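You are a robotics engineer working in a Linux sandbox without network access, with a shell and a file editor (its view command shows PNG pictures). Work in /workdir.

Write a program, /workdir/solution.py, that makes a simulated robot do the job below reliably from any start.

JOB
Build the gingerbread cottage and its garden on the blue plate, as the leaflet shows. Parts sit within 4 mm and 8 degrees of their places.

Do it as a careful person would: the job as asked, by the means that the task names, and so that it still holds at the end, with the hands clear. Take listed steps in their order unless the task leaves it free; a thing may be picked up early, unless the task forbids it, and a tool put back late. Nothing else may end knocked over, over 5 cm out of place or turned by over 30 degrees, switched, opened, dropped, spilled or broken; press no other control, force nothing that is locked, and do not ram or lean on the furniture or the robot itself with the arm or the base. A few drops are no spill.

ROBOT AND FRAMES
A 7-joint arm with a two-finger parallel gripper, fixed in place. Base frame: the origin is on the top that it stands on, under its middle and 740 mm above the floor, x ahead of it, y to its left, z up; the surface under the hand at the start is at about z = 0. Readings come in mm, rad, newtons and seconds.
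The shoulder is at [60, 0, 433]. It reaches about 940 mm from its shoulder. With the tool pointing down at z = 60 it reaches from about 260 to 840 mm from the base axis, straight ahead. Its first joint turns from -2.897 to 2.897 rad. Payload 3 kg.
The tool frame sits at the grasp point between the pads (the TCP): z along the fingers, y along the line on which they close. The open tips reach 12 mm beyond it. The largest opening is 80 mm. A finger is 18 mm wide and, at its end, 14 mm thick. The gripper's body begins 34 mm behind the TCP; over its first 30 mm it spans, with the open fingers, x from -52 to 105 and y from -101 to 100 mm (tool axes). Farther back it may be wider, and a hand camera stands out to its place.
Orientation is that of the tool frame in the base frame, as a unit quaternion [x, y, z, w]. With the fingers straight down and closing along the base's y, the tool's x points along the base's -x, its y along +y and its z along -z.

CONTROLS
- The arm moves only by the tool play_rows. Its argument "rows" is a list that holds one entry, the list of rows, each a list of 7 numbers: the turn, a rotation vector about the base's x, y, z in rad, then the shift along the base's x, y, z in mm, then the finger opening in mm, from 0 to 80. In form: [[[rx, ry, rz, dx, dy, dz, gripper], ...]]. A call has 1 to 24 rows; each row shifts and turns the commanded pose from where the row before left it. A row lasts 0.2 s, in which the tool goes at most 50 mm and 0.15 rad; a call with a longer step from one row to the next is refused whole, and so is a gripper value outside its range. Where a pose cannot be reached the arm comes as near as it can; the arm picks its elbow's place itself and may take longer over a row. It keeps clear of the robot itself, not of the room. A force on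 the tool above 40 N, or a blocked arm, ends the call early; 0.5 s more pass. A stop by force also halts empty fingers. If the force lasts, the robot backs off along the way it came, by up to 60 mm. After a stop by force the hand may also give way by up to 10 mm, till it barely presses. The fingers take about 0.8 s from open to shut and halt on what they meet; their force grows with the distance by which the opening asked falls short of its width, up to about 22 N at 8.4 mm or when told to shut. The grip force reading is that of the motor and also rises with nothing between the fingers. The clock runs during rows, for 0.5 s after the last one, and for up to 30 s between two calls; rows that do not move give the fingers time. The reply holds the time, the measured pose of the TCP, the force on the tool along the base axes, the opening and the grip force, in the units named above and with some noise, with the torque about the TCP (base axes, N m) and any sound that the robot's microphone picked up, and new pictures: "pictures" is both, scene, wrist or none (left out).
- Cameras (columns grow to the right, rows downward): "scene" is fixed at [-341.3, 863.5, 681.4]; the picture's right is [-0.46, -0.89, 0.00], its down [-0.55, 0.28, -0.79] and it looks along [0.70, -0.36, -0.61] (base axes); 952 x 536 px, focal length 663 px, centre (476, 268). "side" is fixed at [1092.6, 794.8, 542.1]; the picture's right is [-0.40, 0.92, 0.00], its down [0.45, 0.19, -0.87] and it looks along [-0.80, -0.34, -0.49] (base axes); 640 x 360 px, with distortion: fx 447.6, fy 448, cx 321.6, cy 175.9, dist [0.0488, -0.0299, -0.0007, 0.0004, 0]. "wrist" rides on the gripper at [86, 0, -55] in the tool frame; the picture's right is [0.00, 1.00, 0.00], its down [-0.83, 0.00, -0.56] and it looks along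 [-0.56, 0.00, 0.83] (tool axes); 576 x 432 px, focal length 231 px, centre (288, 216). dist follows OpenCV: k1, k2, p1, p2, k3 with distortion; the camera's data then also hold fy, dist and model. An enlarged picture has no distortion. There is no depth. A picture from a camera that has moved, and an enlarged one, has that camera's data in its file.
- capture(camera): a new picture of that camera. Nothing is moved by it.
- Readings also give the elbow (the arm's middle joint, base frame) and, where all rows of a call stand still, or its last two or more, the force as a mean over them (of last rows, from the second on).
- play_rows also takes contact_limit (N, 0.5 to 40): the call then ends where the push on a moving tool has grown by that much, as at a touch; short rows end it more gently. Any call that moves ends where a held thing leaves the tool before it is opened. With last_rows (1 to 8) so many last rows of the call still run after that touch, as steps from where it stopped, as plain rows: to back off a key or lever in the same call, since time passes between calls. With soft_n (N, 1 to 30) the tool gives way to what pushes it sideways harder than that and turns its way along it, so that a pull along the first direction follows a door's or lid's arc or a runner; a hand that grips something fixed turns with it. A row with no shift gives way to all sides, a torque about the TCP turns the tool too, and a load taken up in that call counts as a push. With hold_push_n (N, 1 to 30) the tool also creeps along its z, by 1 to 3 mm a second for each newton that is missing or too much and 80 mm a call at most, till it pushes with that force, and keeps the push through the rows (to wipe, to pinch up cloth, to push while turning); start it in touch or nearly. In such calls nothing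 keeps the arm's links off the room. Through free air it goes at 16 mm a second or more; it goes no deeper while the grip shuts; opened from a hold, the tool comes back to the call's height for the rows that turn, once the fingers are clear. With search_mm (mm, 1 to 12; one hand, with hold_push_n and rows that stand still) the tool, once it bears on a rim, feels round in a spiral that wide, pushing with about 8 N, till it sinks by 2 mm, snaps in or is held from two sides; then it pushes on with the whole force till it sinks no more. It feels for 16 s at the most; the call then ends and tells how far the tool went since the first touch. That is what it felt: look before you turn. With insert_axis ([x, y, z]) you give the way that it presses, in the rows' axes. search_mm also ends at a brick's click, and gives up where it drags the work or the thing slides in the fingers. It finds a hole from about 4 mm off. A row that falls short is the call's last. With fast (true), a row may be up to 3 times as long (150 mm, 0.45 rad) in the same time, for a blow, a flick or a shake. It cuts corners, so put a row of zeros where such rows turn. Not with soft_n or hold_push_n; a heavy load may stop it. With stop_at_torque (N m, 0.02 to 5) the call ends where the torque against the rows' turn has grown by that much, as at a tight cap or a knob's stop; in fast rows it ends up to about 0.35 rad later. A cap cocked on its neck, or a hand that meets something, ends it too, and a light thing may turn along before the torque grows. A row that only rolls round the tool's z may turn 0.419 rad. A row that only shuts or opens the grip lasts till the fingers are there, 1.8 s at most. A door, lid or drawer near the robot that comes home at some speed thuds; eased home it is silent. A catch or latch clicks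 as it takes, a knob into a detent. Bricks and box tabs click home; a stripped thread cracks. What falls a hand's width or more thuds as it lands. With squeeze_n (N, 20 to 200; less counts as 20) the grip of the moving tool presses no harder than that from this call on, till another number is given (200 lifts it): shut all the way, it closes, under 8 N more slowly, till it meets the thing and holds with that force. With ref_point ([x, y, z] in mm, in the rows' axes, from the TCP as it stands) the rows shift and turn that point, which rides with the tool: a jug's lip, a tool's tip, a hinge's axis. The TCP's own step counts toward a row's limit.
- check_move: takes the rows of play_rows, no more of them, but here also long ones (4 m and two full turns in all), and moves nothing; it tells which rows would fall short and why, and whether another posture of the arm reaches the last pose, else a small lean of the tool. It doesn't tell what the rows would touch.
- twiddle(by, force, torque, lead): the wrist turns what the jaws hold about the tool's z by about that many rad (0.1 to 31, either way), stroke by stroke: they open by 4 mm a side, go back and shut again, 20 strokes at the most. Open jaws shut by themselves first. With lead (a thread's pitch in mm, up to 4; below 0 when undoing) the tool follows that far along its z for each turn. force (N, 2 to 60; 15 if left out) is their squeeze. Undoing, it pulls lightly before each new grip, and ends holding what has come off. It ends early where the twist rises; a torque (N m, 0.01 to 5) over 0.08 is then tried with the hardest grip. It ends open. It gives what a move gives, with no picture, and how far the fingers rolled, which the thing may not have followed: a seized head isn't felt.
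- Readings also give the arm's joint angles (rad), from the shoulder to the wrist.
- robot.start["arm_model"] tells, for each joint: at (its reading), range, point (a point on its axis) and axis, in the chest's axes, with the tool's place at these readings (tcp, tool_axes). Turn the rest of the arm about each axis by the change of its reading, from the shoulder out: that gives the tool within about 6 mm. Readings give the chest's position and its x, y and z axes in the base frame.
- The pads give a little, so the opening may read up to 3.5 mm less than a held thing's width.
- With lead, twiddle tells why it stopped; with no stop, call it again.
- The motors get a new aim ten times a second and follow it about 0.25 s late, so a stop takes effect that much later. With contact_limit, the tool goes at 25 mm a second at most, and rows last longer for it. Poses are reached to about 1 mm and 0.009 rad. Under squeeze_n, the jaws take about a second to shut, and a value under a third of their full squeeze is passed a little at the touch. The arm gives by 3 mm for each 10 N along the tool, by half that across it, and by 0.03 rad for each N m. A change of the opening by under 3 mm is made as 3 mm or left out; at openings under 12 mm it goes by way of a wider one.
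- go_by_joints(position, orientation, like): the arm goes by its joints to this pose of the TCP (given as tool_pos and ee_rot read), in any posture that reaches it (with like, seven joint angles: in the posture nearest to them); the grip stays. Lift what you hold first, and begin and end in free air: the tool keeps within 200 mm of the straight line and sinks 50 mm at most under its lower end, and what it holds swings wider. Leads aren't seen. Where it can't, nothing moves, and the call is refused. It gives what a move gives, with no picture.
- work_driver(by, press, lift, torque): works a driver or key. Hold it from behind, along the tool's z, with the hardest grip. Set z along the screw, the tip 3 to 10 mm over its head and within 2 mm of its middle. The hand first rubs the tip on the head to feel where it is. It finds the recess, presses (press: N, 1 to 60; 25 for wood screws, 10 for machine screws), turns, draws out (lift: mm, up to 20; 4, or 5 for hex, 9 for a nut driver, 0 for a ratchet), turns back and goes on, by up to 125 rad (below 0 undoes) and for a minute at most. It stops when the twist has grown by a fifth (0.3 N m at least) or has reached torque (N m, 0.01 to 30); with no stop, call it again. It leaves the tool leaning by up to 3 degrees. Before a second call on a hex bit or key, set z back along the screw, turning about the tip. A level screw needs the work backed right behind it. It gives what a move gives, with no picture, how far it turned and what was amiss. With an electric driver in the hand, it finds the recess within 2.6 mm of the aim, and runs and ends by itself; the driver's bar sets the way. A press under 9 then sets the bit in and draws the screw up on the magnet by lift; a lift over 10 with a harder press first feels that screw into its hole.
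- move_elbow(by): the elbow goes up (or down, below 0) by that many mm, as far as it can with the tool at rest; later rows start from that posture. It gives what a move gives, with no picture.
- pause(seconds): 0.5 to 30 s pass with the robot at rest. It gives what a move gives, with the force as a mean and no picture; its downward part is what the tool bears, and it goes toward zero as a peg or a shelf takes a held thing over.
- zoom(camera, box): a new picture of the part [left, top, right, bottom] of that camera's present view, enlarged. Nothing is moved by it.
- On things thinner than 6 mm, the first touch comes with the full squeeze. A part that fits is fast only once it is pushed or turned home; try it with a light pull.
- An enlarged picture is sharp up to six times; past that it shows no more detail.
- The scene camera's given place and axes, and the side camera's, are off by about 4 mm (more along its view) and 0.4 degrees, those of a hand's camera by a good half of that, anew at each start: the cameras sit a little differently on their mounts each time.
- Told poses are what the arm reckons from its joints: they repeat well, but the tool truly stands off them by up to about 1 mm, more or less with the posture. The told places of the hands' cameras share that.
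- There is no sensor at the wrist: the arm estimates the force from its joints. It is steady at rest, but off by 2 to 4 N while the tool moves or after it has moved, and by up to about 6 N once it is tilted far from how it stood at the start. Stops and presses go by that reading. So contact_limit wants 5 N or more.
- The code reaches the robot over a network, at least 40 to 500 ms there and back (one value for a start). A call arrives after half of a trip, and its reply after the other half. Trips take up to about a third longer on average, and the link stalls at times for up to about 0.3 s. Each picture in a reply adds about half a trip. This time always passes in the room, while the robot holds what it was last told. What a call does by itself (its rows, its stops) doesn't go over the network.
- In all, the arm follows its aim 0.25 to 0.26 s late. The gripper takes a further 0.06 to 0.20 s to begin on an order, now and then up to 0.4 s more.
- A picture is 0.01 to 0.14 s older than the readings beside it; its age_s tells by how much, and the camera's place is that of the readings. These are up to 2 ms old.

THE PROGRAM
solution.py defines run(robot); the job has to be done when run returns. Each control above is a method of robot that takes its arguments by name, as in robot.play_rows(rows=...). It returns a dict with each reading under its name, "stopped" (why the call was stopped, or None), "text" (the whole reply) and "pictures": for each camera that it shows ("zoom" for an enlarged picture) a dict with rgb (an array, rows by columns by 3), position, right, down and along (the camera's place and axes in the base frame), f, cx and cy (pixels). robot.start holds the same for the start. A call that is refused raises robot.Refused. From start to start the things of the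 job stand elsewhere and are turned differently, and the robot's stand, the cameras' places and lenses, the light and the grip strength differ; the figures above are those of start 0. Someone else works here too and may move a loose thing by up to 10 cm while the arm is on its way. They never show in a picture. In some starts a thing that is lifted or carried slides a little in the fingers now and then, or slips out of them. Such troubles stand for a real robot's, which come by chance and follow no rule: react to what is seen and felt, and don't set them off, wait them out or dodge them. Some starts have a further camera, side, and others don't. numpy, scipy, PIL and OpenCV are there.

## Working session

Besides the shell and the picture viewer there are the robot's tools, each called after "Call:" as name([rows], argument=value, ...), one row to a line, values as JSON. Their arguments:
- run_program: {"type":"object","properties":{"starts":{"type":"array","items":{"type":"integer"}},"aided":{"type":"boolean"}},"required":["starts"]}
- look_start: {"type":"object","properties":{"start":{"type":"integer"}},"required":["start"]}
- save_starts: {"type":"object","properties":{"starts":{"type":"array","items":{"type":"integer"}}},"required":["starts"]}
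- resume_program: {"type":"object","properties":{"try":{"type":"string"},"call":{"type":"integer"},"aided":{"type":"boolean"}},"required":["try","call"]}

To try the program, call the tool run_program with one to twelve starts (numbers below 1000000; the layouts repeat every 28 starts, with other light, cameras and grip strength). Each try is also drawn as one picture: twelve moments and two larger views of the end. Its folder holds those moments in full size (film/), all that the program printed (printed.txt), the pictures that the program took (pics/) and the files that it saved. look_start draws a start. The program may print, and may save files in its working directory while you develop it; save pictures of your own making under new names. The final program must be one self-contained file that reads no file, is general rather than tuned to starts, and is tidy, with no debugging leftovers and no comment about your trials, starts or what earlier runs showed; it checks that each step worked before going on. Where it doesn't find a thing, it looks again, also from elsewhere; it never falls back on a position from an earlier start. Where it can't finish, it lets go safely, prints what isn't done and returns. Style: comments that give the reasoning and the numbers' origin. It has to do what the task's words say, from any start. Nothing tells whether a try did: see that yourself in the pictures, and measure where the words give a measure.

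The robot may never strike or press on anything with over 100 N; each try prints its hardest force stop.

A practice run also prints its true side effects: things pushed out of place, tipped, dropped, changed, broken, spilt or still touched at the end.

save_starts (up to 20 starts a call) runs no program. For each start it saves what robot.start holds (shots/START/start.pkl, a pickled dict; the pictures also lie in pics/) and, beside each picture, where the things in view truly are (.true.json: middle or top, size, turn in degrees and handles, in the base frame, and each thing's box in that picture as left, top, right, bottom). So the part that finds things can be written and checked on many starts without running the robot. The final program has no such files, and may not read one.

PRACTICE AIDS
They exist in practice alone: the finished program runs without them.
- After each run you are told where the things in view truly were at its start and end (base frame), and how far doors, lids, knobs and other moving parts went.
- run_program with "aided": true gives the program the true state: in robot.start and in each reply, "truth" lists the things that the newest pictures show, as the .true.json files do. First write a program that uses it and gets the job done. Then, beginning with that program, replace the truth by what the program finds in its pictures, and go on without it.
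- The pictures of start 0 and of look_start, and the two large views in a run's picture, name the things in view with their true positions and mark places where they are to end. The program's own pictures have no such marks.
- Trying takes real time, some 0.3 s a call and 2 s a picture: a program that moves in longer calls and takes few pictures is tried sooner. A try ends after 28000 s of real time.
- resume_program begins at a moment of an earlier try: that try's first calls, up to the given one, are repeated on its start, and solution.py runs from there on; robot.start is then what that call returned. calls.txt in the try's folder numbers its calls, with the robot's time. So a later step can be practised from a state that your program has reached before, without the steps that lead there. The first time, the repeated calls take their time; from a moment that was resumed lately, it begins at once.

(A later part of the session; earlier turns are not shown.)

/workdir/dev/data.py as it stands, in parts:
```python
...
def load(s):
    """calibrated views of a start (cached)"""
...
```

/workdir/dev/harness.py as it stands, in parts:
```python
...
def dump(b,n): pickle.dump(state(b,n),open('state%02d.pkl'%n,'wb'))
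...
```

```bash
cd /workdir; sed -n 291,530p src/p6*.py; cat dev/harness.py
```

```text
                rated.append((norm(pose[:3, 3] - near) + luck, rest))
        for _, rest in sorted(rated, key=lambda pair: pair[0])[:80]:
            # An upright part has to be left where the usual grip can take it.
            if rest[2, 2] < 0.99 or room.grasps(Part(kind, *self.plate.chain, Pose(rest)), GRIPS[kind][0]):
                yield Step(kind, rest, [[shift(0, 0, 15) @ rest, rest]])

    def plans(self, part, goal, room, grasps):
        """The ways to take the part to the goal, best first, as grip, grasp, goal and route."""
        rated, base = [], self.base(goal).pose
        for grip, picks in grasps:
            routes = room.routes(goal, base, grip.pose, slack(part.kind, grip)) if picks else []
            for (pick_cost, grasp), (route_cost, route) in itertools.product(picks, routes):
                cost = (grip.cost + pick_cost + route_cost
                        + swing(part.pose @ grasp, base @ route[0] @ grip.pose))
                rated.append((cost, grip, grasp, goal, route))
        return [plan[1:] for plan in sorted(rated, key=lambda plan: plan[0])]

    def options(self, part, step):
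        """Plans that take the part to its seat, or else to a rest that brings it nearer."""
        room = self.room(without=part)
        grasps = [(grip, room.grasps(part, grip)) for grip in GRIPS[part.kind]]
        plans = self.plans(part, step, room, grasps)
        yield from plans[:4] + plans[4::len(plans) // 10 + 1]
        for turned in stances(part.kind):
            plans = (plan for rest in self.rests(part.kind, turned, room, part.pose[:3, 3])
                     for plan in self.plans(part, rest, room, grasps)[:2])
            yield from itertools.islice(plans, 10)

    def delivery(self, goal, route, grasp):
        """The tool's main poses on the way down a route and away from it."""
        first, last = (self.base(goal).pose @ route[k] @ grasp for k in (0, -1))
        back = last @ shift(0, 0, -RETREAT)
        return shift(0, 0, 90) @ first, first, last, back, self.raised(back)

    def choose(self, step):
        """A part and a plan for it that the robot confirms it can carry out."""
        arm, parts = self.arm, [part for part in self.loose if part.kind == step.kind]
        # One that has fallen on the plate comes first, and else the one nearest to the robot.
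        parts.sort(key=lambda part: norm((part.pose[:3, 3] - arm.shoulder)[:2])
                   * (np.abs((inv(self.plate.pose) @ part.pose)[:2, 3]) > PLATE_HALF).any())
        for part in parts:
            for grip, grasp, goal, route in self.options(part, step):
                pick = part.pose @ grasp
                hover = pick @ shift(0, 0, -HOVER)
                if arm.reaches(self.raised(hover), hover, pick, shift(0, 0, 90) @ pick,
                               *self.delivery(goal, route, grip.pose)):
                    return part, grip, grasp, goal, route
        raise Trouble("none can be reached" if parts else "none was found")

    def reroute(self, goal, room):
        """The best way to the goal for the part as it now sits in the fingers, or None."""
        load, base = self.load, self.base(goal).pose
        rated = room.routes(goal, base, load.grasp, slack(load.kind, load.grip))
        rated.sort(key=lambda pair: pair[0] + swing(self.arm.pose, base @ pair[1][0] @ load.grasp))
        return next((route for _, route in rated[:4]
                     if self.arm.reaches(*self.delivery(goal, route, load.grasp))), None)

    # -- Picking and placing --------------------------------------------------------------------

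    def measure_loose(self, part):
        """Measures a loose part from where the hand is. Returns how well it matched."""
        return self.remeasure(part, [self.arm.look("wrist", apply(part.pose, part.shape.corners), 14)])

    def pick(self, part, grip, grasp):
        arm, self.spot = self.arm, part.pose[:3, 3]
        arm.opening = wide(grip)
        self.go(self.raised(part.pose @ grasp @ shift(0, 0, -HOVER)))
        arm.raise_elbow()
        self.trail.append(arm.pose)
        self.go(part.pose @ grasp @ shift(0, 0, -HOVER))
        # The part is measured at each stage, as it can be moved till the last moment.
        for back, speed in ((25, 15), (0, 5), (None, 0)):
            if not self.measure_loose(part) > 0.5:
                self.forget(part)
                raise Trouble("it is not where it was")
            if speed:
                self.go_in(part.pose @ grasp @ shift(0, 0, -back), speed)
        # The pads centre and square the part; what is left is a slide in their plane.
        slide = twist(inv(arm.pose) @ part.pose @ grasp) * (bool(PERIODS[part.kind]), 0, 1, 0, 1, 0)
        if part.kind == "post":  # only the hard sweets bear the jaws' 20 N
            arm.grip(0, squeeze=20)
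        else:
            arm.pinch(grip.width, 2.5 if part.kind in HEAVY else 1.5)
        if arm.force < 1 or not grip.width - 3.5 < arm.width < grip.width + 3:
            arm.grip(wide(grip))
            raise Trouble("the fingers did not close on it")
        self.forget(part)
        self.load, self.trail = Load(part.kind, grip, untwist(slide)), []
        self.go(shift(0, 0, 20) @ arm.pose, speed=10)

    def measure_site(self, goal, part=None):
        """Measures the goal's base, and the given or else the held part. Returns its match."""
        arm, base = self.arm, self.base(goal)
        corners = apply((part or self.load.part(Pose(arm.pose))).pose, SHAPES[goal.kind].corners)
        site = np.vstack([corners, apply(base.pose @ goal.seat, box((-30, 30), (-30, 30), [0]))])
        wide_view, close = arm.look("wrist", site, 25), arm.look("wrist", corners, 10)
        scene = arm.look("scene", site, 20)
        body = part or self.load.part(close.tool)
        links = [self.plate.chain[0], scene.slack.loosen(1.5, 1.5, 0, 0, 0, 0)]
        if base is not self.plate:
            links.append(base.chain[-1].loosen(0.5, 0.5, 0.3, 0.3, 0.2, 0.3))
        sights = [(view, thing) for view in (wide_view, scene) for thing in {self.plate, base}]
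        self.site_match = adjust(sights, links, blockers=self.things + [body])
        if self.site_match < 0.45 and self.follow_plate():
            raise Trouble("the plate has been moved")
        scene.slack.loosen(*np.hypot(scene.slack.doubt[:2], 0.7), 0, 0, 0, 0)
        if part:
            return self.remeasure(part, [close, scene])
        # The grasp tells the part's place better than these views do, unless it has slid.
        return measure([close, scene], body, self.load.slide, (12, 0, 26, 0, 24, 0), self.things, 3)

    def watch_load(self, goal, route):
        """Measures the load, and sees that the hand still has room if that has slid."""
        load, before = self.load, self.load.grasp
        match = self.measure_site(goal)
        if norm(twist(inv(before) @ load.grasp)) > 2:
            tools = [self.base(goal).pose @ pose @ load.grasp for pose in route]
            if self.room().cost(tools, slack(load.kind, load.grip)) == np.inf:
                raise Trouble("it has slid too far in the fingers")
        return match

    def carry(self, end):
        """Takes the load to over a tool pose, low enough that a slip would do it little harm."""
        arm, load = self.arm, self.load
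        points = apply(inv(load.grasp), SHAPES[load.kind].edge)
        self.go(*self.room().over([arm.pose] + arm.path(arm.pose, end, 20), points), speed=25)

    def place(self, goal, route):
        """Takes the held part along the route, lets it go and measures where it is."""
        arm, load, base = self.arm, self.load, self.base(goal)
        self.carry(base.pose @ route[0] @ load.grasp)
        self.spot = (base.pose @ goal.seat)[:3, 3]
        for pose in route[:-1]:
            self.watch_load(goal, route)
            self.go_in(base.pose @ pose @ load.grasp, speed=10)
        match = self.watch_load(goal, route)
        entry, release = (base.pose @ pose @ load.grasp for pose in route[-2:])
        if norm((entry - arm.pose)[:2, 3]) > 1.5:
            self.go(entry)
        self.trail.append(entry)
        arm.move(release, speed=2.5, contact_limit=10)
        # A pinched part that catches on something gives way in the fingers, which only shows.
        upset = self.measure_site(goal) < min(match - 0.2, 0.6)
        short = (load.part(Pose(arm.pose)).pose - base.pose @ route[-1])[2, 3]
        if not self.holds() or upset or short > 3.5:
            raise Trouble("it did not go in")
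        self.let_go()
        self.go(arm.pose @ shift(0, 0, -RETREAT), speed=12)
        part = Part(load.kind, *base.chain, Pose(goal.seat))
        if self.measure_site(goal, part) < 0.5:
            raise Trouble("it is not where it was put")
        self.file(part.kind, part.pose)

    def let_go(self):
        self.arm.grip(slack(self.load.kind, self.load.grip))
        self.load, self.trail = None, []

    def put_aside(self):
        """Stands the held part on the mat, so that it can be taken anew."""
        kind, room = self.load.kind, self.room()
        pose = self.load.part(Pose(self.arm.pose)).pose
        for turned in (*stances(kind), pose):  # at worst just as it is held
            for rest in itertools.islice(self.rests(kind, turned, room, pose[:3, 3]), 25):
                route = self.reroute(rest, room)
                if route:
                    return self.place(rest, route)
        raise Trouble("there is no room for it")

    def advance(self, step):
        """Takes one part to the step's seat, or to a rest from which that can be done."""
        self.go_home()
        part, grip, grasp, goal, route = self.choose(step)
        self.pick(part, grip, grasp)
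        for _ in range(3):
            try:
                return self.place(goal, route)
            except Trouble as trouble:
                if not self.holds():
                    raise
                self.report(step, trouble)
                self.go_back()
                route = self.reroute(goal, self.room())
                if not route:
                    break
        self.put_aside()

    def free_hand(self):
        """Comes back out from among the things, with nothing in the fingers."""
        if self.load and not self.holds():
            self.spot, self.load = self.arm.pose[:3, 3], None
            self.arm.grip(self.arm.opening + 8)
        self.go_back()
        if self.load:
            self.put_aside()

    def recover(self):
        """Frees the hand, and looks for whatever is no longer where it was thought to be."""
        self.free_hand()
        self.survey_spot(self.plate.pose[:3, 3] if self.spot is None else self.spot)
        self.find_parts()

    def report(self, step, trouble):
        print(f"{step.kind}: {trouble}")

    def open_steps(self):
        return [step for step in STEPS if step not in self.built]

    def build(self):
        """Takes the first open step each time, so a part that has been upset is put right."""
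        tries, troubled = collections.Counter(), False
        while self.open_steps() or troubled:
            step = (self.open_steps() or STEPS[-1:])[0]
            tries[step] += 1
            if tries[step] > 14:
                raise Trouble(f"the {step.kind} cannot be put in its place")
            try:
                if troubled:
                    self.recover()
                else:
                    self.advance(step)
                    # The whole is checked before the roof covers it, and when it is finished.
                    if step in self.built and self.open_steps() in (STEPS[4:], []):
                        self.survey_spot(self.plate.pose[:3, 3])
                troubled = False
            except (Trouble, self.arm.robot.Refused) as trouble:
                self.report(step, trouble)
                troubled = True

    def leave(self):
        """Ends with the hand empty and clear of everything."""
        try:
            self.free_hand()
        except Trouble:
            if self.holds():  # it is let go from just over whatever is under it
                points = apply(inv(self.load.grasp), SHAPES[self.load.kind].edge)
                self.arm.move(*self.room().over([at_height(self.arm.pose, 0)], points), speed=15)
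                self.let_go()
        self.go_home()

# ======================= development harness (not part of the final program) =================
import pickle,base64,time,traceback,os,sys
np.set_printoptions(suppress=True,linewidth=220,precision=1)
LOGF=open('log.txt','w'); T0=time.time(); CALLS=[0]; ROB=[None]; REC=[]
def L(*a): print('%3d %4.0f'%(CALLS[0],ROB[0].clock if ROB[0] else 0),*a,file=LOGF,flush=True)
class Rob:
    def __init__(s,r): s.r=r; s.start=r.start; s.Refused=r.Refused; s.clock=r.start['clock']; s.last=r.start; s.truth=r.start.get('truth'); s.b=None; s.truths=[]
    def __getattr__(s,n):
        def f(**k):
            CALLS[0]+=1; J=s.last['joint angles']; o=getattr(s.r,n)(**k)
            if 'clock' in o and 'joint angles' in o: s.clock=o['clock']; s.last=o
            if 'truth' in o and n=='zoom': s.truth=o['truth']; s.truths=s.truths[-2:]+[o['truth']]
            if n=='zoom': REC.append({k:v for k,v in o['pictures']['zoom'].items()})
            if o.get('stopped'): L('STOP',n,o['stopped'][:150].replace('the force on the tool changed by as much as was asked','touch').split('; the commanded')[0],o.get('wrist_force'),o.get('tool_pos'),o.get('width'),o.get('grasp_force'))
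            extra=[x for x in o['text'].split('\n') if x.split(':')[0] not in('clock','tool_pos','ee_rot','wrist_force','ft_torque','width','grasp_force','joint angles','elbow','chest position','chest axes',"joints allow a turn about the tool's z of",'truth')]
            extra=[x[:200] for x in extra if not x.startswith(('mean force','stopped'))]
            if extra and n=='play_rows': L('TEXT',extra)
            if n in('move_elbow','go_by_joints'): L('ELBOW',n,k.get('by'),np.array(J),np.array(o['joint angles']))
            if n=='check_move' and 'would fall short' in o['text']: L('CHECK',o['text'][:160])
            return o
        return f
def err(part,n=3):
    """true middle minus the estimate"""
    c=apply(part.pose,part.shape.middle); T=[t for tr in ROB[0].truths[-n:] if tr for t in (tr['things'] if isinstance(tr,dict) else tr) if part.kind in t['name']]
    if not T: return ''
    t=min(T,key=lambda t:norm(t['centre']-c)); e=t['centre']-c
    return 'ERR%s %s tilt %s/%.0f'%('!' if norm(e)>3 else '',e.round(),t['tilt'],np.degrees(np.arccos(min(1,part.pose[2,2]))))
def overlay(v,bodies,blockers):
    im=v.rgb[...,::-1].clip(0,255).astype(np.uint8).copy()
    for b in bodies:
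        o=Outline(v,b,blockers)
        if len(o.chosen):
            for p in v.project(apply(b.pose,b.shape.edge[o.chosen]))[0]: cv2.circle(im,(int(p[0]),int(p[1])),1,(0,255,0),-1)
    return cv2.resize(im,(int(im.shape[1]*432/im.shape[0]),432),interpolation=cv2.INTER_AREA)
VIEWS=[]
_look=Arm.look
def look(s,*a,**k):
    v=_look(s,*a,**k); VIEWS.append(v); del VIEWS[:-4]; return v
Arm.look=look
def save(tag,views,bodies,blockers): cv2.imwrite('v%04d_%s.jpg'%(CALLS[0],tag.replace(' ','')),np.hstack([overlay(v,bodies,blockers) for v in views]),[1,85])
def record(st,tag,**k): pickle.dump(dict(st=st,tag=tag,truths=ROB[0].truths,pics=[dict(p,rgb=cv2.imencode('.jpg',p['rgb'],[1,97])[1]) for p in REC],**k),open('m%04d.pkl'%CALLS[0],'wb'))
_ml=Builder.measure_loose
def ml(s,part):
    st=state(s,s.loose.index(part)); del REC[:]; p=part.chain[0].value
    r=_ml(s,part); record(st,'loose'); l=part.chain[0]; L(' loose %.2f'%r,twist(inv(p)@l.value)[[0,1,2,5]],err(part,1)); save('loose_'+part.kind,VIEWS[-1:],[part],s.things); return r
Builder.measure_loose=ml
_ms=Builder.measure_site
def ms(s,goal,part=None):
    st=state(s,0); del REC[:]
    r=_ms(s,goal,part); record(st,'built' if part else 'held',goal=(goal.kind,goal.seat,goal.base)); pl=s.plate.chain[0]; b=part or s.load.part(VIEWS[-2].tool); l=b.chain[-1] if part else s.load.slide
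    L(' built' if part else ' held ','%.2f %.2f'%(s.site_match,r),'plate',twist(inv(pl.guess)@pl.value)[[0,1,2,5]],'sl',twist(VIEWS[-1].slack.value)[:2],'part',twist(inv(goal.seat)@l.value) if part else twist(l.value),err(b),*([] if part else ['gain %.1f'%(DBG[1][0]-DBG[0][0])]))
    save(('built_' if part else 'held_')+goal.kind,VIEWS[-2:],[b,s.plate],s.things+[b]); return r
Builder.measure_site=ms
_grip=Arm.grip
PIN=[]
def grip_(s,o,**k):
    f=ROB[0].last['wrist_force']; p=s.pose; _grip(s,o,**k)
    if PIN: PIN.append('%.1f/%.1f'%(s.width,s.force) if s.force>0.3 else '%.1f'%s.width)
    else: L(' grip',o,'->',s.width,ROB[0].last['grasp_force'],'force',f,ROB[0].last['wrist_force'],'moved',twist(inv(p)@s.pose)[:3])
Arm.grip=grip_
_pinch=Arm.pinch
def pinch_(s,w,l):
    PIN.append(' pinch'); _pinch(s,w,l); L(PIN[0],len(PIN)-1,*(PIN[2::2] if w<11 else PIN[1:][-4:])); del PIN[:]
Arm.pinch=pinch_
_move=Arm.move
def move_(s,*w,**k):
    r=_move(s,*w,**k); w=w[-1]; e=twist(inv(w)@s.pose)
    if ('contact_limit' in k and k['speed']<4) or norm(e[:3])>2: L(' move',k,'err',(s.pose-w)[:3,3],e[3:],'w',s.width,s.force)
    return r
Arm.move=move_
_seek=Table.seek
def seek(s,views,centre,half,anyhow):
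    st=state(s,0); old=s.things; t=time.time(); _seek(s,views,centre,half,anyhow); new=[p for p in s.things if p not in old]
    L(' seek',len(new),'missing',[k for k in GRIPS if s.missing(k)],'%.0fs'%(time.time()-t),*([(p.kind,(inv(s.plate.pose)@p.pose)[:3,3].round().tolist(),err(p)) for p in new] if len(new)<5 else []))
    ims=[overlay(v,s.things[2:],s.things) for v in views]; ims=[cv2.resize(i,(448,336),interpolation=cv2.INTER_AREA) for i in ims]; ims+=[ims[0]*0]*(-len(ims)%3)
    cv2.imwrite('v%04d_seek.jpg'%CALLS[0],np.vstack([np.hstack(ims[i:i+3]) for i in range(0,len(ims),3)]),[1,85])
    pickle.dump(dict(st=st,truths=ROB[0].truths,centre=centre,half=half,anyhow=anyhow,views=[dict(rgb=cv2.imencode('.jpg',v.rgb.round().astype(np.uint8),[1,97])[1],f=v.f,c=v.centre,tool=v.tool.value,cam='wrist' if v.tool in v.camera else 'scene',width=s.arm.width) for v in views]),open('s%04d.pkl'%CALLS[0],'wb'))
Table.seek=seek
_rev=Table.review
def rev(s,views):
    st=state(s,0); old=[p.kind for p in s.things[2:]]; ob=set(s.built); RM.append([]); _rev(s,views); c=collections.Counter(old)-collections.Counter(p.kind for p in s.things[2:])
    L(' review dropped',dict(c),'unbuilt',[STEPS.index(x) for x in ob-set(s.built)],*RM.pop())
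_rm=Table.remeasure; RM=[]
def rm(s,part,views):
    p=part.pose; m=_rm(s,part,views)
    if RM: RM[-1].append('%s %.2f %.0f/%.0f'%(part.kind[:3],m,*misfit(part.kind,inv(p)@part.pose)))
    return m
Table.remeasure=rm
Table.review=rev
_cal=Table.calibrate
def cal(s):
    P=s.plate.pose; q=_cal(s); L('cal %.2f'%q,twist(inv(P)@s.plate.pose),twist(inv(MOUNT)@s.arm.mount.value),s.plate.pose[:3,3]); return q
Table.calibrate=cal
def rep(s,step,trouble): L('TROUBLE',step.kind,str(trouble)[:60],(inv(s.plate.pose)@s.arm.pose)[:3,3]); print('T',STEPS.index(step),str(trouble)[:28],end='; '); snap(s)
Builder.report=rep
_ch=Builder.choose
def ch(s,step):
    t=time.time(); r=part,grip,grasp,goal,route=_ch(s,step)
    L(' plan g%d'%[g is grip for g in GRIPS[part.kind]].index(True),'seat' if goal is step else ('REST',twist(goal.seat).round().tolist()),'%.1fs'%(time.time()-t)); return r
Builder.choose=ch
_carry=Builder.carry
def carry(s,end):
    n=len(s.built)
    if DROPS.get(n):
        frac,up=DROPS[n].pop(0); arm=s.arm; P=s.room().over([arm.pose]+arm.path(arm.pose,end,20),apply(inv(s.load.grasp),SHAPES[s.load.kind].edge)); P=P[:max(1,int(frac*len(P)))]
        s.go(*P,shift(0,0,up)@P[-1],speed=25); o=arm.opening; L('FORCED DROP',(inv(s.plate.pose)@s.load.part(Pose(arm.pose)).pose)[:3,3])
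        arm.opening=min(80,s.load.grip.width+5); d=unit(end[:3,3]-arm.pose[:3,3])*(1,1,0)*15; arm.play([[0,0,0,*map(float,d),arm.opening]]*3); arm.play([[0.]*6+[arm.opening]]*3); arm.force=0
        raise Trouble('forced drop')
    _carry(s,end)
Builder.carry=carry
def snap(b):
    for c in('wrist','scene'): b.arm.look(c,apply(b.arm.pose,box((-80,80),(-80,80),(-20,150))))
    save('trouble',VIEWS[-2:],[],[])
def dump(b,n): pickle.dump(state(b,n),open('state%02d.pkl'%n,'wb'))
def state(b,n):
    return dict(pose=b.arm.pose,elbow=b.arm.elbow,width=b.arm.width,load=b.load and (b.load.kind,tuple(b.load.grip),b.load.slide.value,b.load.slide.guess),n=n,calls=CALLS[0],mount=b.arm.mount.value,scene=b.arm.scene.value,off=b.arm.told_offset,opening=b.arm.opening,lenses={k:dict(v,rgb=v['rgb'].shape) for k,v in b.arm.lenses.items()},shoulder=b.arm.shoulder,
        plate=b.plate.pose,plate0=b.plate.chain[0].guess,loose=[(p.kind,p.pose) for p in b.loose],built=[(STEPS.index(s),p.chain[-1].value) for s,p in b.built.items()])
def run(robot):
    r=ROB[0]=Rob(robot)
    if STATE:
        st=pickle.loads(base64.b64decode(STATE)); CALLS[0]=st['calls']; first=st['n']
        r.start=dict(r.start,pictures={k:dict(v,rgb=np.zeros(v['rgb'],np.uint8)) for k,v in st['lenses'].items()},arm_model=dict(point=[0,st['shoulder']]))
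        r.start['chest position']=np.zeros(3)
        if 'tool_pos' not in r.start: r.start.update(robot.pause(seconds=0.5),pictures=r.start['pictures']); r.start['chest position']=np.zeros(3); CALLS[0]+=1
        r.last=r.start
        b=r.b=Builder(r); b.arm.mount=Pose(st['mount']); b.arm.scene=Pose(st['scene'],(4,4,8,.4,.4,.4)); b.arm.told_offset=st['off']; b.arm.opening=st['opening']
        b.plate.chain[0].value=st['plate0']; b.plate.chain[0].loosen(1,1,.5,.05,.05,.3); b.loose=[loose_part(k,p) for k,p in st['loose']]
        for k,p in st['built']: b.built[STEPS[k]]=Part(STEPS[k].kind,*b.base(STEPS[k]).chain,Pose(p))
    else:
        first=0; b=r.b=Builder(r); b.find_plate(); b.find_parts()
    if LAST<20: b.open_steps=lambda:[x for x in STEPS[:LAST] if x not in b.built]
    try:
        try: b.build()
        except Trouble as e: L('FAILED',e); print('FAILED',e); snap(b)
        b.leave()
    except Exception: L('CRASH',traceback.format_exc()); print('CRASH')
    L('END real %.0f'%(time.time()-T0),'built',len(b.built)); print('built',len(b.built))
_adv=Builder.advance; SEEN=set()
def adv(s,step):
    n=STEPS.index(step)
    if n not in SEEN: SEEN.add(n); dump(s,n)
    L('STEP',n,step.kind,'real %.0f'%(time.time()-T0),s.arm.angles); _adv(s,step)
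Builder.advance=adv
```

```bash
cd /workdir; cat dev/exp_g2.py; echo ------; cat dev/e1.py; ls runs/033_start3 runs/034_start3; cat dev/lg.sh; cat dev/ed.py
```

```text
def exp(b):
    arm=b.arm; rnd=np.random.default_rng(1)
    def G(*os,mv=0,**k):
        t=ROB[0].clock
        arm.opening=os[-1]; arm.play([[0]*5+[mv*(-1)**i,float(o)] for i,o in enumerate(os)],**k); r=ROB[0].last; G.t=r['clock']-t; return r['width'],r['grasp_force']
    b.go_home(); part,grip,grasp,goal,route=b.choose(STEPS[0]); arm.opening=22; hover=part.pose@grasp@shift(0,0,-HOVER)
    b.go(b.raised(hover),hover); b.measure_loose(part); b.go(part.pose@grasp@shift(0,0,-25),speed=15); b.measure_loose(part); b.go(part.pose@grasp,speed=5,contact_limit=10)
    G(0,0,0,0,0,squeeze_n=200); G(0,0,0,0,0); L('G full',G(0,0)); G(14,14); G(0,0,0,0,0); G(14,14)
    def S(name,f,n=30):
        out=[]
        for i in range(n):
            w,F=f(i); out.append((w,F,G.t))
        out=np.array(out); T=np.median(out[:,2]); ALL[name]=out
        L('G',name,'T%.1f'%T,' '.join(('%.0f'%(F*10) if F>.35 else '[%.1f]'%w)+('(%.1f)'%t if abs(t-T)>.3 else '') for w,F,t in out))
    ALL={}
    EXP(G,S,rnd,arm)
    pickle.dump(ALL,open('all.pkl','wb')); G(22,22)
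Builder.build=exp
------
def EXP(G,S,rnd,arm):
    def two(a,x,**k): G(a,a,**k); return G(x,x,**k)
    W=max(w for w,F in [two(14,x) for x in (7,6.7,6.4,6.1,5.8,5.5)] if F>0.5); L('G W',W)
    for d in (0.4,1.0,1.6): S('d%.1f'%d,lambda i:two(14,W-d))
    S('from22',lambda i:two(22,W-.6),20)
    S('from80',lambda i:two(80,W-.6),12)
    S('80,22',lambda i:(G(80,80),two(22,W-.6))[1],12)
    S('single',lambda i:(G(14),G(W-.6))[1])
    S('moving',lambda i:two(14,W-.6,mv=.1))
    S('T1',lambda i:(two(16,W+1.9),G(arm.width-2.1,arm.width-2.1))[1],20)
    S('air',lambda i:two(16,10),20)
    S('sq20',lambda i:two(14,W-.6,squeeze_n=20))
runs/033_start3:
all.pkl
calls.txt
film
film.png
log.txt
m0058.pkl
m0060.pkl
pics
printed.txt
solution.py
v0058_loose_gable.jpg
v0060_loose_gable.jpg

runs/034_start3:
R.pkl
calls.txt
film
film.png
pics
printed.txt
solution.py
#!/bin/bash
# lg.sh run from to
sed -n "/$2/,/${3:-END}/p" runs/$1/log.txt | grep -v 'loose 0.[89]\|loose 1.0' | sed 's/plate \[[^]]*\] //; s/{[^}]*} //; s/ force \[.*//; s/  */ /g; s/stopped in row/row/; s/; the commanded.*//' | cut -c1-${4:-130}
def sub(f,a,b):
    s=open(f).read(); assert s.count(a)==1,(f,a,s.count(a)); open(f,'w').write(s.replace(a,b))
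def between(f,a,b,new):
    s=open(f).read(); i=s.index(a); j=s.index(b,i) if b else len(s); open(f,'w').write(s[:i]+new+s[j:])
P1,P2,P3,P4,P5,P6=['/workdir/src/'+n for n in('p1_shapes.py','p2_fit.py','p3_arm.py','p4_find.py','p5_plan.py','p6_build.py')]
```

```bash
cd /workdir; cat solution.py | tail -30; cat runs/034_start3/printed.txt | cut -c1-300 | head -20; python3 -c "
import pickle,numpy as np
R=pickle.load(open('runs/034_start3/R.pkl','rb')); print(type(R), len(R))
for k,v in (R.items() if isinstance(R,dict) else enumerate(R[:10])): print(k, np.array(v).shape if isinstance(R,dict) else v)
"
```

```text
import numpy as np,pickle
def run(robot):
    rnd=np.random.default_rng(0); R=[]; t=[0]
    def G(o,tag=''):
        r=robot.play_rows(rows=[[[0.]*6+[float(round(o,2))]]]); R.append((tag,round(o,2),r['width'],r['grasp_force'],r['clock']-t[0])); t[0]=r['clock']; return r['width']
    G(22,'a')
    for x in (7,6.7,6.4,6.1,5.8,5.5,5,4):
        for k in range(2): G(14,'a'); G(x,'a')
    for i in range(70): G(rnd.uniform(10.8,16),'b'); G(rnd.uniform(7,8),'b')
    for i in range(15): G(22,'c'); G(rnd.uniform(11,15),'c'); G(rnd.uniform(7,8),'c')
    pickle.dump(R,open('R.pkl','wb'))
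<class 'list'> 218
0 ('a', 22, 21.6, 0.1, 1.5)
1 ('a', 14, 13.8, 0.0, 1.2000000000000002)
2 ('a', 7, 7.4, 0.1, 1.1999999999999997)
3 ('a', 14, 14.5, 0.2, 1.1999999999999997)
4 ('a', 7, 6.7, 0.0, 1.2000000000000002)
5 ('a', 14, 13.8, 0.1, 1.2000000000000002)
6 ('a', 6.7, 7.4, 0.0, 1.1999999999999993)
7 ('a', 14, 14.5, 0.1, 1.200000000000001)
8 ('a', 6.7, 6.9, 0.0, 1.1999999999999993)
9 ('a', 14, 13.8, 0.1, 1.200000000000001)
```

```bash
cd /workdir; python3 -c "
import pickle,numpy as np
R=pickle.load(open('runs/034_start3/R.pkl','rb'))
out=[]
for i in range(1,len(R)-1):
    if R[i][1]>10 and R[i+1][1]<9: out.append('%s %5.2f>%4.1f %4.2f>%3.1f F%4.1f t%.1f'%(R[i][0],R[i][1],R[i][2],R[i+1][1],R[i+1][2],R[i+1][3],R[i+1][4]))
n=(len(out)+2)//3
for i in range(n): print(' | '.join(out[i::n]))
"
```

```text
a 14.00>13.8 7.00>7.4 F 0.1 t1.2 | b 13.33>13.3 7.89>8.7 F 0.1 t1.2 | b 12.18>12.4 7.54>7.1 F 0.0 t1.2
a 14.00>14.5 7.00>6.7 F 0.0 t1.2 | b 15.66>15.9 7.36>7.6 F 0.0 t1.2 | b 13.10>13.1 7.93>8.3 F 0.0 t1.2
a 14.00>13.8 6.70>7.4 F 0.0 t1.2 | b 13.77>13.6 7.32>6.9 F 0.0 t1.4 | b 11.01>11.3 7.73>8.3 F 0.0 t1.6
a 14.00>14.5 6.70>6.9 F 0.0 t1.2 | b 13.89>14.0 7.34>8.1 F 0.1 t1.2 | b 13.99>14.3 7.03>6.7 F 0.0 t1.2
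a 14.00>13.8 6.40>5.8 F 0.0 t1.3 | b 12.84>13.1 7.89>8.1 F 0.0 t1.2 | b 14.54>14.5 7.02>7.1 F 0.0 t1.2
a 14.00>13.8 6.40>5.5 F 0.0 t1.2 | b 11.98>12.2 7.62>8.3 F 0.0 t1.2 | b 14.74>15.2 7.51>8.3 F 0.0 t1.2
a 14.00>13.6 6.10>5.1 F 0.0 t1.2 | b 11.24>11.3 7.83>8.5 F 0.1 t1.5 | b 15.63>15.4 7.07>6.4 F 0.0 t1.2
a 14.00>14.0 6.10>6.2 F 0.0 t1.2 | b 14.89>14.5 7.24>6.9 F 0.1 t1.3 | b 15.17>15.4 7.07>6.9 F 0.0 t1.2
a 14.00>14.3 5.80>6.7 F 0.1 t1.2 | b 15.36>15.9 7.06>7.6 F 0.1 t1.2 | b 12.59>13.1 7.43>8.1 F 0.0 t1.2
a 14.00>13.6 5.80>5.3 F 0.1 t1.2 | b 12.55>12.4 7.15>6.9 F 0.0 t1.2 | b 15.82>16.1 7.56>8.1 F 0.0 t1.2
a 14.00>14.3 5.50>6.2 F 0.0 t1.2 | b 13.14>13.1 7.80>8.1 F 0.0 t1.0 | b 12.15>12.2 7.24>8.3 F 0.0 t1.2
a 14.00>14.3 5.50>4.6 F 0.1 t1.2 | b 12.00>12.2 7.05>6.2 F 0.0 t1.2 | b 15.42>15.2 7.23>6.2 F 0.0 t1.2
a 14.00>13.6 5.00>5.3 F 0.1 t1.2 | b 12.90>13.1 7.20>6.2 F 0.1 t1.2 | b 11.45>11.3 7.29>6.7 F 0.1 t1.2
a 14.00>14.3 5.00>4.4 F 0.1 t1.2 | b 11.27>11.3 7.58>6.7 F 0.0 t1.5 | b 13.85>13.8 7.55>7.4 F 0.1 t1.2
a 14.00>14.5 4.00>4.8 F 0.1 t1.2 | b 12.35>12.7 7.67>7.1 F 0.1 t1.2 | b 15.01>15.4 7.56>6.7 F 0.1 t1.2
a 14.00>13.8 4.00>3.7 F 0.1 t1.2 | b 11.84>12.2 7.94>8.5 F 0.0 t1.3 | b 12.30>12.7 7.41>7.4 F 0.0 t1.2
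b 14.11>13.8 7.27>7.4 F 0.1 t1.2 | b 12.70>12.4 7.11>6.9 F 0.0 t1.2 | b 15.05>15.4 7.63>8.5 F 0.0 t1.3
b 11.01>11.5 7.02>6.9 F 0.1 t1.2 | b 14.07>13.8 7.93>7.6 F 0.0 t1.2 | b 15.79>15.6 7.37>7.1 F 0.1 t1.2
b 15.03>15.0 7.91>7.8 F 0.1 t1.3 | b 13.09>12.7 7.95>7.4 F 0.0 t1.2 | c 13.21>13.1 7.59>8.3 F 0.0 t1.2
b 13.95>13.8 7.73>7.6 F 0.1 t1.2 | b 13.40>13.3 7.43>6.7 F 0.0 t1.2 | c 14.39>14.3 7.15>6.4 F 0.1 t1.2
b 13.63>13.6 7.94>7.1 F 0.1 t1.2 | b 14.03>13.8 8.00>7.4 F 0.0 t1.2 | c 12.63>12.4 7.91>9.0 F 0.0 t1.2
b 15.04>15.2 7.00>6.4 F 0.1 t1.2 | b 15.73>15.4 7.46>6.9 F 0.2 t1.2 | c 11.17>10.8 7.82>7.6 F 0.1 t1.5
b 15.26>15.4 7.03>6.7 F 0.0 t1.2 | b 14.74>15.0 7.50>7.6 F 0.1 t1.2 | c 12.66>12.4 7.83>7.1 F 0.1 t1.2
b 14.59>14.7 7.18>7.6 F 0.0 t1.2 | b 13.55>13.8 7.79>7.4 F 0.0 t1.2 | c 11.04>11.0 7.37>8.1 F 0.0 t1.5
b 15.29>15.4 7.54>6.9 F 0.0 t1.3 | b 12.96>13.3 7.73>6.9 F 0.0 t1.2 | c 11.31>11.0 7.65>7.1 F 0.0 t1.5
b 12.36>12.0 7.42>8.1 F 0.1 t1.3 | b 14.50>14.7 7.93>7.6 F 0.0 t1.2 | c 12.10>12.2 7.70>8.3 F 0.1 t1.2
b 10.95>11.0 7.12>7.8 F 0.1 t1.5 | b 11.40>11.5 7.73>7.1 F 0.1 t1.5 | c 14.78>15.2 7.13>6.4 F 0.3 t1.2
b 14.29>13.8 7.65>7.8 F 0.0 t1.2 | b 15.62>15.2 7.97>8.5 F 0.0 t1.2 | c 14.46>14.5 7.06>6.9 F 0.0 t1.0
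b 14.00>13.8 7.38>7.6 F 0.1 t1.2 | b 10.88>10.6 7.86>6.9 F 0.0 t1.6 | c 12.52>13.1 7.43>8.1 F 0.0 t1.2
b 15.99>15.6 7.98>7.6 F 0.0 t1.2 | b 15.90>16.1 7.96>8.1 F 0.1 t1.2 | c 12.96>13.1 7.98>7.8 F 0.0 t1.2
b 14.36>14.5 7.65>6.9 F 0.0 t1.2 | b 11.57>12.0 7.97>7.8 F 0.1 t1.6 | c 14.10>13.8 7.31>7.8 F 0.2 t1.2
b 14.38>13.8 7.39>7.8 F 0.1 t1.2 | b 15.43>15.0 7.82>7.8 F 0.1 t1.2 | c 12.08>12.0 7.86>7.6 F 0.1 t1.2
b 11.50>11.7 7.72>7.6 F 0.1 t1.2 | b 13.30>12.9 7.23>7.8 F 0.1 t1.2 | c 14.53>14.7 7.51>7.6 F 0.1 t1.2
b 13.53>13.8 7.31>7.4 F 0.2 t1.2 | b 14.97>14.7 7.92>7.6 F 0.2 t1.2
```

```bash
cd /workdir; for r in 1 3 6 25; do echo == $r; grep -B0 'STEP\|pinch' runs/032_start$r/log.txt | awk '/STEP/{s=$4" "$5} /pinch/{$1="";$2="";$3=""; print s":"$0}' | grep 'gable\|wall\|roof\|tree' | cut -c1-260; done; head -c 600 runs/032_start3/calls.txt
```

```text
== 1
0 gable:   20 8.0/2.2 8.0/0.6 8.0 8.0 8.0 8.0 8.0 8.0 8.4 8.0/3.7
1 gable:   16 8.0/1.0 8.0 8.0 8.0 8.0 8.4 8.4 8.0/2.5
2 wall:   16 8.0 8.0 8.0 8.0 8.0 8.4 8.4 8.0/3.4
3 wall:   18 8.0/0.8 8.0/0.5 8.0 8.0 8.0 8.0 8.4 8.4 8.0/3.3
4 roof:   16 8.0/1.3 8.0 8.0 7.6/2.0 8.0/0.6 8.0 8.0/0.6 7.6/2.9
4 roof:   22 8.0/1.0 8.0/1.0 8.0 8.0/0.9 8.0 8.0/0.4 8.0 8.0 8.0/0.8 8.0/1.2 7.6/3.0
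5 roof:   18 8.0/1.4 8.0/0.7 8.0 8.0 8.0 8.0 8.0 8.4 8.0/3.7
12 tree:   10 8.0/1.0 8.0 8.0 8.0 8.0/20.9
13 tree:   16 8.0 8.0 8.0 8.0 8.0 8.0 8.4 8.0/3.0
== 3
0 gable:   22 7.8/1.8 8.1/0.7 8.1/0.6 8.1 8.1 8.1 8.1 8.1 8.3 8.5 7.8/3.3
1 gable:   6 7.8/0.6 8.1/0.7 7.8/3.4
1 gable:   10 7.8/1.2 7.8/0.4 8.1 8.1 7.8/2.9
2 wall:   6 7.8/1.5 8.1/0.6 7.6/2.7
3 wall:   42 7.8/1.2 8.1/0.6 8.1 7.8 7.6/0.7 7.6/1.3 7.6/1.1 7.6/1.5 7.6/1.3 7.6/1.3 7.6/1.3 7.6/1.6 7.6/1.5 7.6/1.2 7.6/1.4 7.6/0.9 7.6/1.6 7.6/1.1 7.6/1.8 7.6/1.1 7.6/1.2
4 roof:   18 7.8/2.4 8.1/1.1 8.1 8.1 8.1 8.1 8.1 8.3 7.8/3.9
5 roof:   16 7.8/0.6 8.1/0.5 8.1 8.1 8.1 8.1 8.3 7.8/3.9
12 tree:   16 8.1/0.8 8.1 8.1 8.1 8.1 8.1 8.3 8.1/4.7
13 tree:   2 12.0/19.9
13 tree:   80 7.8 7.6 7.4 6.4 7.1 8.3 8.5 6.7 7.4 6.9 7.6 7.4 6.9 7.8 7.6 7.1 6.2 6.7 7.4 6.9 7.6 7.1 8.1 8.3 6.4 6.9 8.1 8.3 6.2 6.7 7.4 6.4 7.1 8.3 6.2 6.7 7.4 6.7 7.1 6.4
13 tree:   80 6.9 8.1 7.8 7.8 7.6 7.1 8.5 6.9 7.6 7.1 6.4 6.9 8.1 7.8 7.8 7.6 7.6 6.9 7.8 7.6 7.4 6.9 7.6 7.1 8.3 6.7 7.1 8.3 6.4 6.9 7.8 7.6 6.9 8.1 8.3 6.4 6.7 7.6 6.9 7.8
13 tree:   80 7.6 7.1 8.5 6.9 8.1 7.8 7.8 7.6 7.6 6.9 8.1 7.8 7.8 7.6 7.4 6.9 7.6 7.6 6.9 7.8 7.8 7.6 7.4 6.7 7.4 6.9 7.6 7.4 6.7 7.6 6.9 8.1 8.1 7.8 7.8 7.6 7.4 6.7 7.4 6.9
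13 tree:   80 7.6 7.1 8.5 6.9 7.8 7.6 7.1 6.4 6.9 7.6 7.1 8.3 6.2 6.7 7.1 6.4 6.9 7.8 7.8 7.6 7.1 8.3 6.2 6.7 7.1 6.4 6.9 7.8 7.6 6.9 8.1 8.1 8.3 6.4 6.9 7.6 7.1 6.2 6.7 7.4
13 tree:   80 6.7 7.6 6.9 7.8 7.6 7.4 6.7 7.4 6.7 7.1 6.4 6.9 7.6 7.1 6.4 6.9 7.6 7.4 6.4 6.9 8.1 8.1 8.1 8.3 6.4 6.9 8.1 7.8 7.8 7.6 7.1 6.4 6.9 7.8 7.8 7.6 7.1 8.3 6.2 6.7
13 tree:   80 7.4 8.5 7.1 8.1 8.3 6.4 7.1 8.3 8.3 6.7 7.1 6.4 6.9 7.8 7.6 7.1 6.4 6.9 7.8 7.6 7.1 6.2 6.7 7.4 6.4 6.9 8.1 8.1 8.1 6.2 6.7 7.1 6.2 6.7 7.1 6.2 6.7 7.4 6.7 7.1
== 6
0 gable:   18 7.9/2.0 7.9/0.8 7.9/0.5 7.9 7.9 8.1 8.1 8.3 7.7/4.5
1 gable:   16 7.9/1.0 7.9 7.9 7.9 8.1 8.1 8.3 7.7/4.2
2 wall:   20 7.9/1.0 7.9 7.9 7.9 7.9 7.9 8.1 8.1 8.3 7.7/3.8
3 wall:   42 7.9/0.5 7.9 7.9/0.5 7.9 7.9 7.9 7.9 7.9 7.9 7.9 7.7 7.6/0.4 7.4/1.6 7.4/0.9 7.4/1.8 7.4/1.8 7.4/1.7 7.4/1.5 7.4/1.6 7.4/2.4 7.4/1.8
4 roof:   2 7.7/3.3
5 roof:   18 7.9/2.0 7.9/0.8 7.9 7.9 7.9 7.9 8.1 8.3 7.7/4.3
12 tree:   16 7.9 7.9 7.9 8.1 8.1 8.3 8.5 7.9/3.3
12 tree:   12 7.9/0.6 7.9 8.1 8.3 8.3 7.9/4.2
12 tree:   2 9.9/19.6
== 25
0 gable:   4 8.5 7.8/3.3
1 gable:   14 7.8/0.8 8.2/0.5 7.8 7.8 7.5 7.1/1.6 7.1/2.5
2 wall:   4 8.5 7.8/3.0
3 wall:   18 7.8/0.7 8.2/1.0 8.2 8.2 8.2 8.2 8.2 8.2 7.8/4.1
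4 roof:   42 7.8/1.1 8.2/0.6 11.2 7.8/1.0 7.8/1.5 7.8/1.3 7.8/1.0 7.8/0.7 7.8/0.8 7.8/1.4 7.8/0.6 7.8/0.4 13.3 7.5/2.2 7.5/1.2 7.5/1.8 7.5/0.9 7.5/1.8 7.5/1.4 7.5/1.5 7.5/1.6
5 roof:   10 7.8/2.4 8.2/0.7 8.2/0.4 8.2 7.5/28.8
12 tree:   14 8.2 8.2 8.2 8.2 8.2 8.5 8.2/4.7
13 tree:   10 8.2 8.2 8.2 8.5 8.2/4.8
1 1.5 s play_rows
2 1.8 s zoom
3 2.3 s zoom
4 4.2 s check_move
5 6.8 s play_rows
6 7.1 s zoom
7 7.6 s zoom
8 10.2 s play_rows
9 10.5 s zoom
10 12.7 s play_rows
11 13.0 s zoom
12 16.9 s play_rows
13 17.2 s zoom
14 21.2 s play_rows
15 21.5 s zoom
16 24.5 s play_rows
17 24.8 s zoom
18 26.4 s play_rows
19 26.8 s zoom
20 27.2 s zoom
21 29.2 s play_rows
22 29.5 s zoom
23 34.9 s play_rows
24 37.4 s go_by_joints
25 37.7 s check_move
26 40.3 s play_rows
27 40.6 s zoom
28 41.1 s check_move
29 44.1 s play_rows
30 44.4 s zoom
31 44.9 s check_move
32 47.9 s play_rows
33 48.2 s zoom
34 48.6 s zoom
35 49.1 s
```

```bash
cd /workdir; cat > solution.py <<'E'
import numpy as np,pickle
def run(robot):
    rnd=np.random.default_rng(0); R=[]; t=[0]
    def G(*os,tag='',mv=0,**k):
        r=robot.play_rows(rows=[[[0.]*5+[mv*(-1.)**i,float(round(o,2))] for i,o in enumerate(os)]],**k); R.append((tag,round(os[-1],2),r['width'],r['grasp_force'],r['clock']-t[0])); t[0]=r['clock']; return r['width']
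    for i in range(8): G(rnd.uniform(12,30)+20*(i%2),tag='lin')
    for i in range(20): G(rnd.uniform(13,16),tag='w'); G(rnd.uniform(6.5,11),tag='c')
    for i in range(10): G(rnd.uniform(26,30),tag='sqw',squeeze_n=20); G(rnd.uniform(12,22),tag='sqc')
    G(30,tag='x',squeeze_n=200)
    for i in range(10): G(50,rnd.uniform(13,16),rnd.uniform(13,16),mv=.1,tag='int')
    for i in range(3): G(80,tag='o'); G(22,tag='o2')
    pickle.dump(R,open('R.pkl','wb'))
E
cd /workdir; sed -n '/STEP 13/,/TROUBLE/p' runs/032_start3/log.txt | cut -c1-200 | head -20;  grep -n 'STEP 12' runs/032_start6/log.txt;  sed -n '/STEP 12/,/9.9.19.6/p' runs/032_start6/log.txt | cut -c1-170 | head -70
```

```text
664  948 STEP 13 tree real 1209 [ 0.9  0.4  0.2  2.5 -1.4  0.4 -0.7]
666  954  plan g0 seat 0.5s
669  959  loose 0.88 [ 0.3  0.1  0.  -0.1] ERR [ 0. -0. -1.] tilt 0/0
671  962  loose 0.93 [0.1 0.2 0.1 0.1] ERR [ 0. -1. -1.] tilt 0/0
673  964  loose 0.99 [ 0.2 -0.1 -0.  -0.3] ERR [-0. -0. -1.] tilt 0/0
675  968 TEXT ['heard: crash']
675  968  pinch 2 12.0/19.9
676  969  grip 22 -> 21.9 0.1 force [0.9, 0.7, 2.4] [0.9, 0.7, 2.3] moved [0.  0.  0.1]
676  969 TROUBLE tree the fingers did not close on it [200.2  -5.5  58.6]
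692  989 STEP 13 tree real 1239 [ 0.6 -0.1  0.9  2.6  0.2  0.6  0.9]
694  998 ELBOW go_by_joints None [ 0.4  0.3  0.6  2.3 -0.3  0.7 -0.6] [ 1.   0.2  0.   2.3 -0.   0.6 -0.8]
695  998  plan g0 seat 0.5s
698 1002  loose 0.75 [ 1.4  0.4  0.  -0.7] ERR! [ 98. -56.   2.] tilt 0/0
700 1006  loose 0.78 [ 1.1  0.1  0.  -0.3] ERR! [ 97. -56.   2.] tilt 0/0
702 1008  loose 0.73 [ 0.6 -0.4 -0.2  1.4] ERR! [ 97. -55.   3.] tilt 0/0
782 1122  pinch 80 7.8 7.6 7.4 6.4 7.1 8.3 8.5 6.7 7.4 6.9 7.6 7.4 6.9 7.8 7.6 7.1 6.2 6.7 7.4 6.9 7.6 7.1 8.1 8.3 6.4 6.9 8.1 8.3 6.2 6.7 7.4 6.4 7.1 8.3 6.2 6.7 7.4 6.7 7.1 6.4
783 1124  grip 22 -> 22.5 0.0 force [0.6, 0.4, 0.9] [0.6, 0.5, 0.9] moved [ 0.  -0.   0.1]
783 1124 TROUBLE tree the fingers did not close on it [197.8  -5.3  58.8]
799 1144 STEP 13 tree real 1340 [ 1.  -0.1  0.5  2.6  0.1  0.6  0.9]
801 1151  plan g0 seat 0.6s
171:573  714 STEP 12 tree real 971 [ 0.9  1.   0.2  1.5 -0.5  1.5 -0.3]
189:633  786 STEP 12 tree real 1075 [ 0.8  0.7  0.2  2.  -0.3  0.5  0.8]
207:689  848 STEP 12 tree real 1163 [ 0.8  0.7  0.3  2.2 -0.4  0.4  1.7]
573  714 STEP 12 tree real 971 [ 0.9  1.   0.2  1.5 -0.5  1.5 -0.3]
575  718  plan g0 seat 0.6s
578  723  loose 0.95 [ 0.5 -0.3  0.  -1.1] ERR [-0. -0. -0.] tilt 0/0
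580  726  loose 0.96 [-0.1 -0.1 -0.   0. ] ERR [ 0. -0. -0.] tilt 0/0
582  728  loose 0.95 [ 0.3 -0.   0.2 -0.2] ERR [-0. -0. -1.] tilt 0/0
598  753  pinch 16 7.9 7.9 7.9 8.1 8.1 8.3 8.5 7.9/3.3
603  758  held  0.82 0.96 plate [-0.1 -0.1  0.2  0. ] sl [-0.4 -0.2] part [-0.5  0.  -0.3 -0.   0.2  0. ] ERR [-1.  0. -0.] tilt 0/0 gain 1.9
607  763  held  0.82 0.98 plate [-0.  -0.2  0.2 -0. ] sl [ 0.  -0.4] part [ 0.6  0.1 -1.9  0.3 -0.9  0.1] ERR [-0. -0. -1.] tilt 0/1 gain 4.5
608  766 STOP play_rows stopped in row 8: touch [-0.5, -0.1, 2.2] [323.4, 296.1, 82.2] 7.9 4.0
608  766  move {'speed': 2.5, 'contact_limit': 10} err [0.  0.3 4.9] [ 0.3 -0.5 -0. ] w 7.9 4.0
611  766  held  0.79 1.00 plate [-0.  -0.   0.5 -0.1] sl [ 0.1 -0.6] part [  1.5   0.1 -16.6   0.4  -1.7   0.4] ERR [ 0. -0. -1.] tilt 0/1 gain 0.1
611  766 TROUBLE tree it did not go in [99.3 49.6 65.2]
620  776  held  0.90 0.91 plate [-0.2 -0.1  0.3 -0. ] sl [ 0.3 -0.7] part [  1.5   0.1 -16.6   0.4  -1.7   0.4] ERR [-0.  0. -2.] tilt 1/0 gain 0.6
624  780  held  0.93 0.91 plate [-0.3  0.   0.4 -0. ] sl [ 0.2 -0.7] part [  1.5   0.1 -16.6   0.4  -1.7   0.4] ERR [ 0.  0. -1.] tilt 1/0 gain 0.9
625  782  move {'speed': 2.5, 'contact_limit': 10} err [0.4 0.2 0.1] [-0.1  0.2 -0.2] w 7.9 3.5
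628  782  held  0.90 0.91 plate [-0.2 -0.1  0.5  0. ] sl [ 0.3 -0.7] part [  1.5   0.1 -16.6   0.4  -1.7   0.4] ERR [-1.  0. -2.] tilt 2/0 gain 0.6
629  784  grip 16 -> 16.0 0.1 force [0.0, -0.6, 2.0] [-0.2, -0.2, 0.5] moved [ 0.  -0.   0.4]
633  786  built 0.94 0.95 plate [-0.2 -0.1  0.4 -0. ] sl [ 0.2 -0.5] part [ 0.   0.  -0.1 -0.3 -0.8 -0.1] ERR [-1.  0. -1.] tilt 0/1
633  786 STEP 12 tree real 1075 [ 0.8  0.7  0.2  2.  -0.3  0.5  0.8]
635  791  plan g0 seat 0.5s
638  796  loose 0.88 [-1.  -0.1  0.1  0.4] ERR [-0. -1. -1.] tilt 0/0
640  798  loose 0.99 [-0.9  0.2 -0.   0. ] ERR [ 1. -1. -1.] tilt 0/0
642  800  loose 0.99 [ 0.  -0.  -0.1 -0. ] ERR [ 1. -1. -1.] tilt 0/0
654  816  pinch 12 7.9/0.6 7.9 8.1 8.3 8.3 7.9/4.2
659  821  held  0.83 0.94 plate [ 0.  -0.3  0.2  0. ] sl [-0.  0.] part [-0.3  0.   0.2 -0.  -0.4  0. ] ERR [-0. -0. -1.] tilt 0/0 gain 2.2
663  826  held  0.83 0.99 plate [-0.  -0.2  0.4 -0. ] sl [ 0.1 -0.5] part [-0.1  0.1 -1.2  0.1 -1.3 -0. ] ERR [-0. -0. -1.] tilt 0/1 gain 5.3
664  829 STOP play_rows stopped in row 8: touch [-0.7, -0.1, 2.6] [322.9, 296.0, 82.1] 7.9 4.4
664  829  move {'speed': 2.5, 'contact_limit': 10} err [0.2 0.1 3.8] [-0.1  0.1  0. ] w 7.9 4.4
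667  829  held  0.79 0.98 plate [-0.1 -0.3  0.3 -0. ] sl [-0.2 -0.3] part [  0.2   0.1 -16.5   0.4  -2.4   0.3] ERR [-1. -0. -1.] tilt 0/1 gain 0.1
667  829 TROUBLE tree it did not go in [99.9 49.9 65.1]
676  838  held  0.77 0.88 plate [-0.5  0.5 -0.2 -0.2] sl [ 0.4 -0.6] part [  0.2   0.1 -16.5   0.4  -2.4   0.3] ERR [-0. -1. -1.] tilt 1/0 gain -0.3
680  841  held  0.74 0.87 plate [-0.4  0.7 -0.1 -0.1] sl [ 0.4 -0.5] part [  0.2   0.1 -16.5   0.4  -2.4   0.3] ERR [-0.  0. -1.] tilt 1/0 gain -0.4
681  844  move {'speed': 2.5, 'contact_limit': 10} err [ 0.3 -0.   0.3] [-0.   0.1 -0. ] w 7.9 3.6
684  844  held  0.77 0.88 plate [-0.5  0.3  0.1 -0.2] sl [ 0.1 -0.5] part [  0.2   0.1 -16.5   0.4  -2.4   0.3] ERR [-1. -1. -1.] tilt 1/0 gain -0.0
685  846  grip 16 -> 16.0 0.1 force [-0.5, -1.6, 3.7] [-0.1, -0.5, 2.9] moved [0.1 0.1 0.3]
689  848  built 0.85 0.95 plate [-0.5  0.5  0.  -0.1] sl [ 0.4 -0.5] part [ 0.3 -0.4  0.8  0.1  0.7  0. ] ERR [ 0. -0. -2.] tilt 0/1
689  848 STEP 12 tree real 1163 [ 0.8  0.7  0.3  2.2 -0.4  0.4  1.7]
691  856 ELBOW go_by_joints None [-0.   0.2  0.8  2.4 -0.2  0.6 -0.6] [ 0.8  0.1 -0.   2.4  0.   0.6 -0.8]
692  856  plan g0 seat 0.4s
695  861  loose 0.96 [ 1.4 -0.3 -0.1  0.7] ERR [-1.  0. -2.] tilt 0/1
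697  863  loose 0.95 [ 0.1 -0.2 -0.1  0.2] ERR [-1.  0. -2.] tilt 0/1
699  865  loose 0.99 [-0.2 -0.  -0.1  0.1] ERR [-1.  0. -2.] tilt 0/1
701  869 TEXT ['heard: crash']
701  869  pinch 2 9.9/19.6
```

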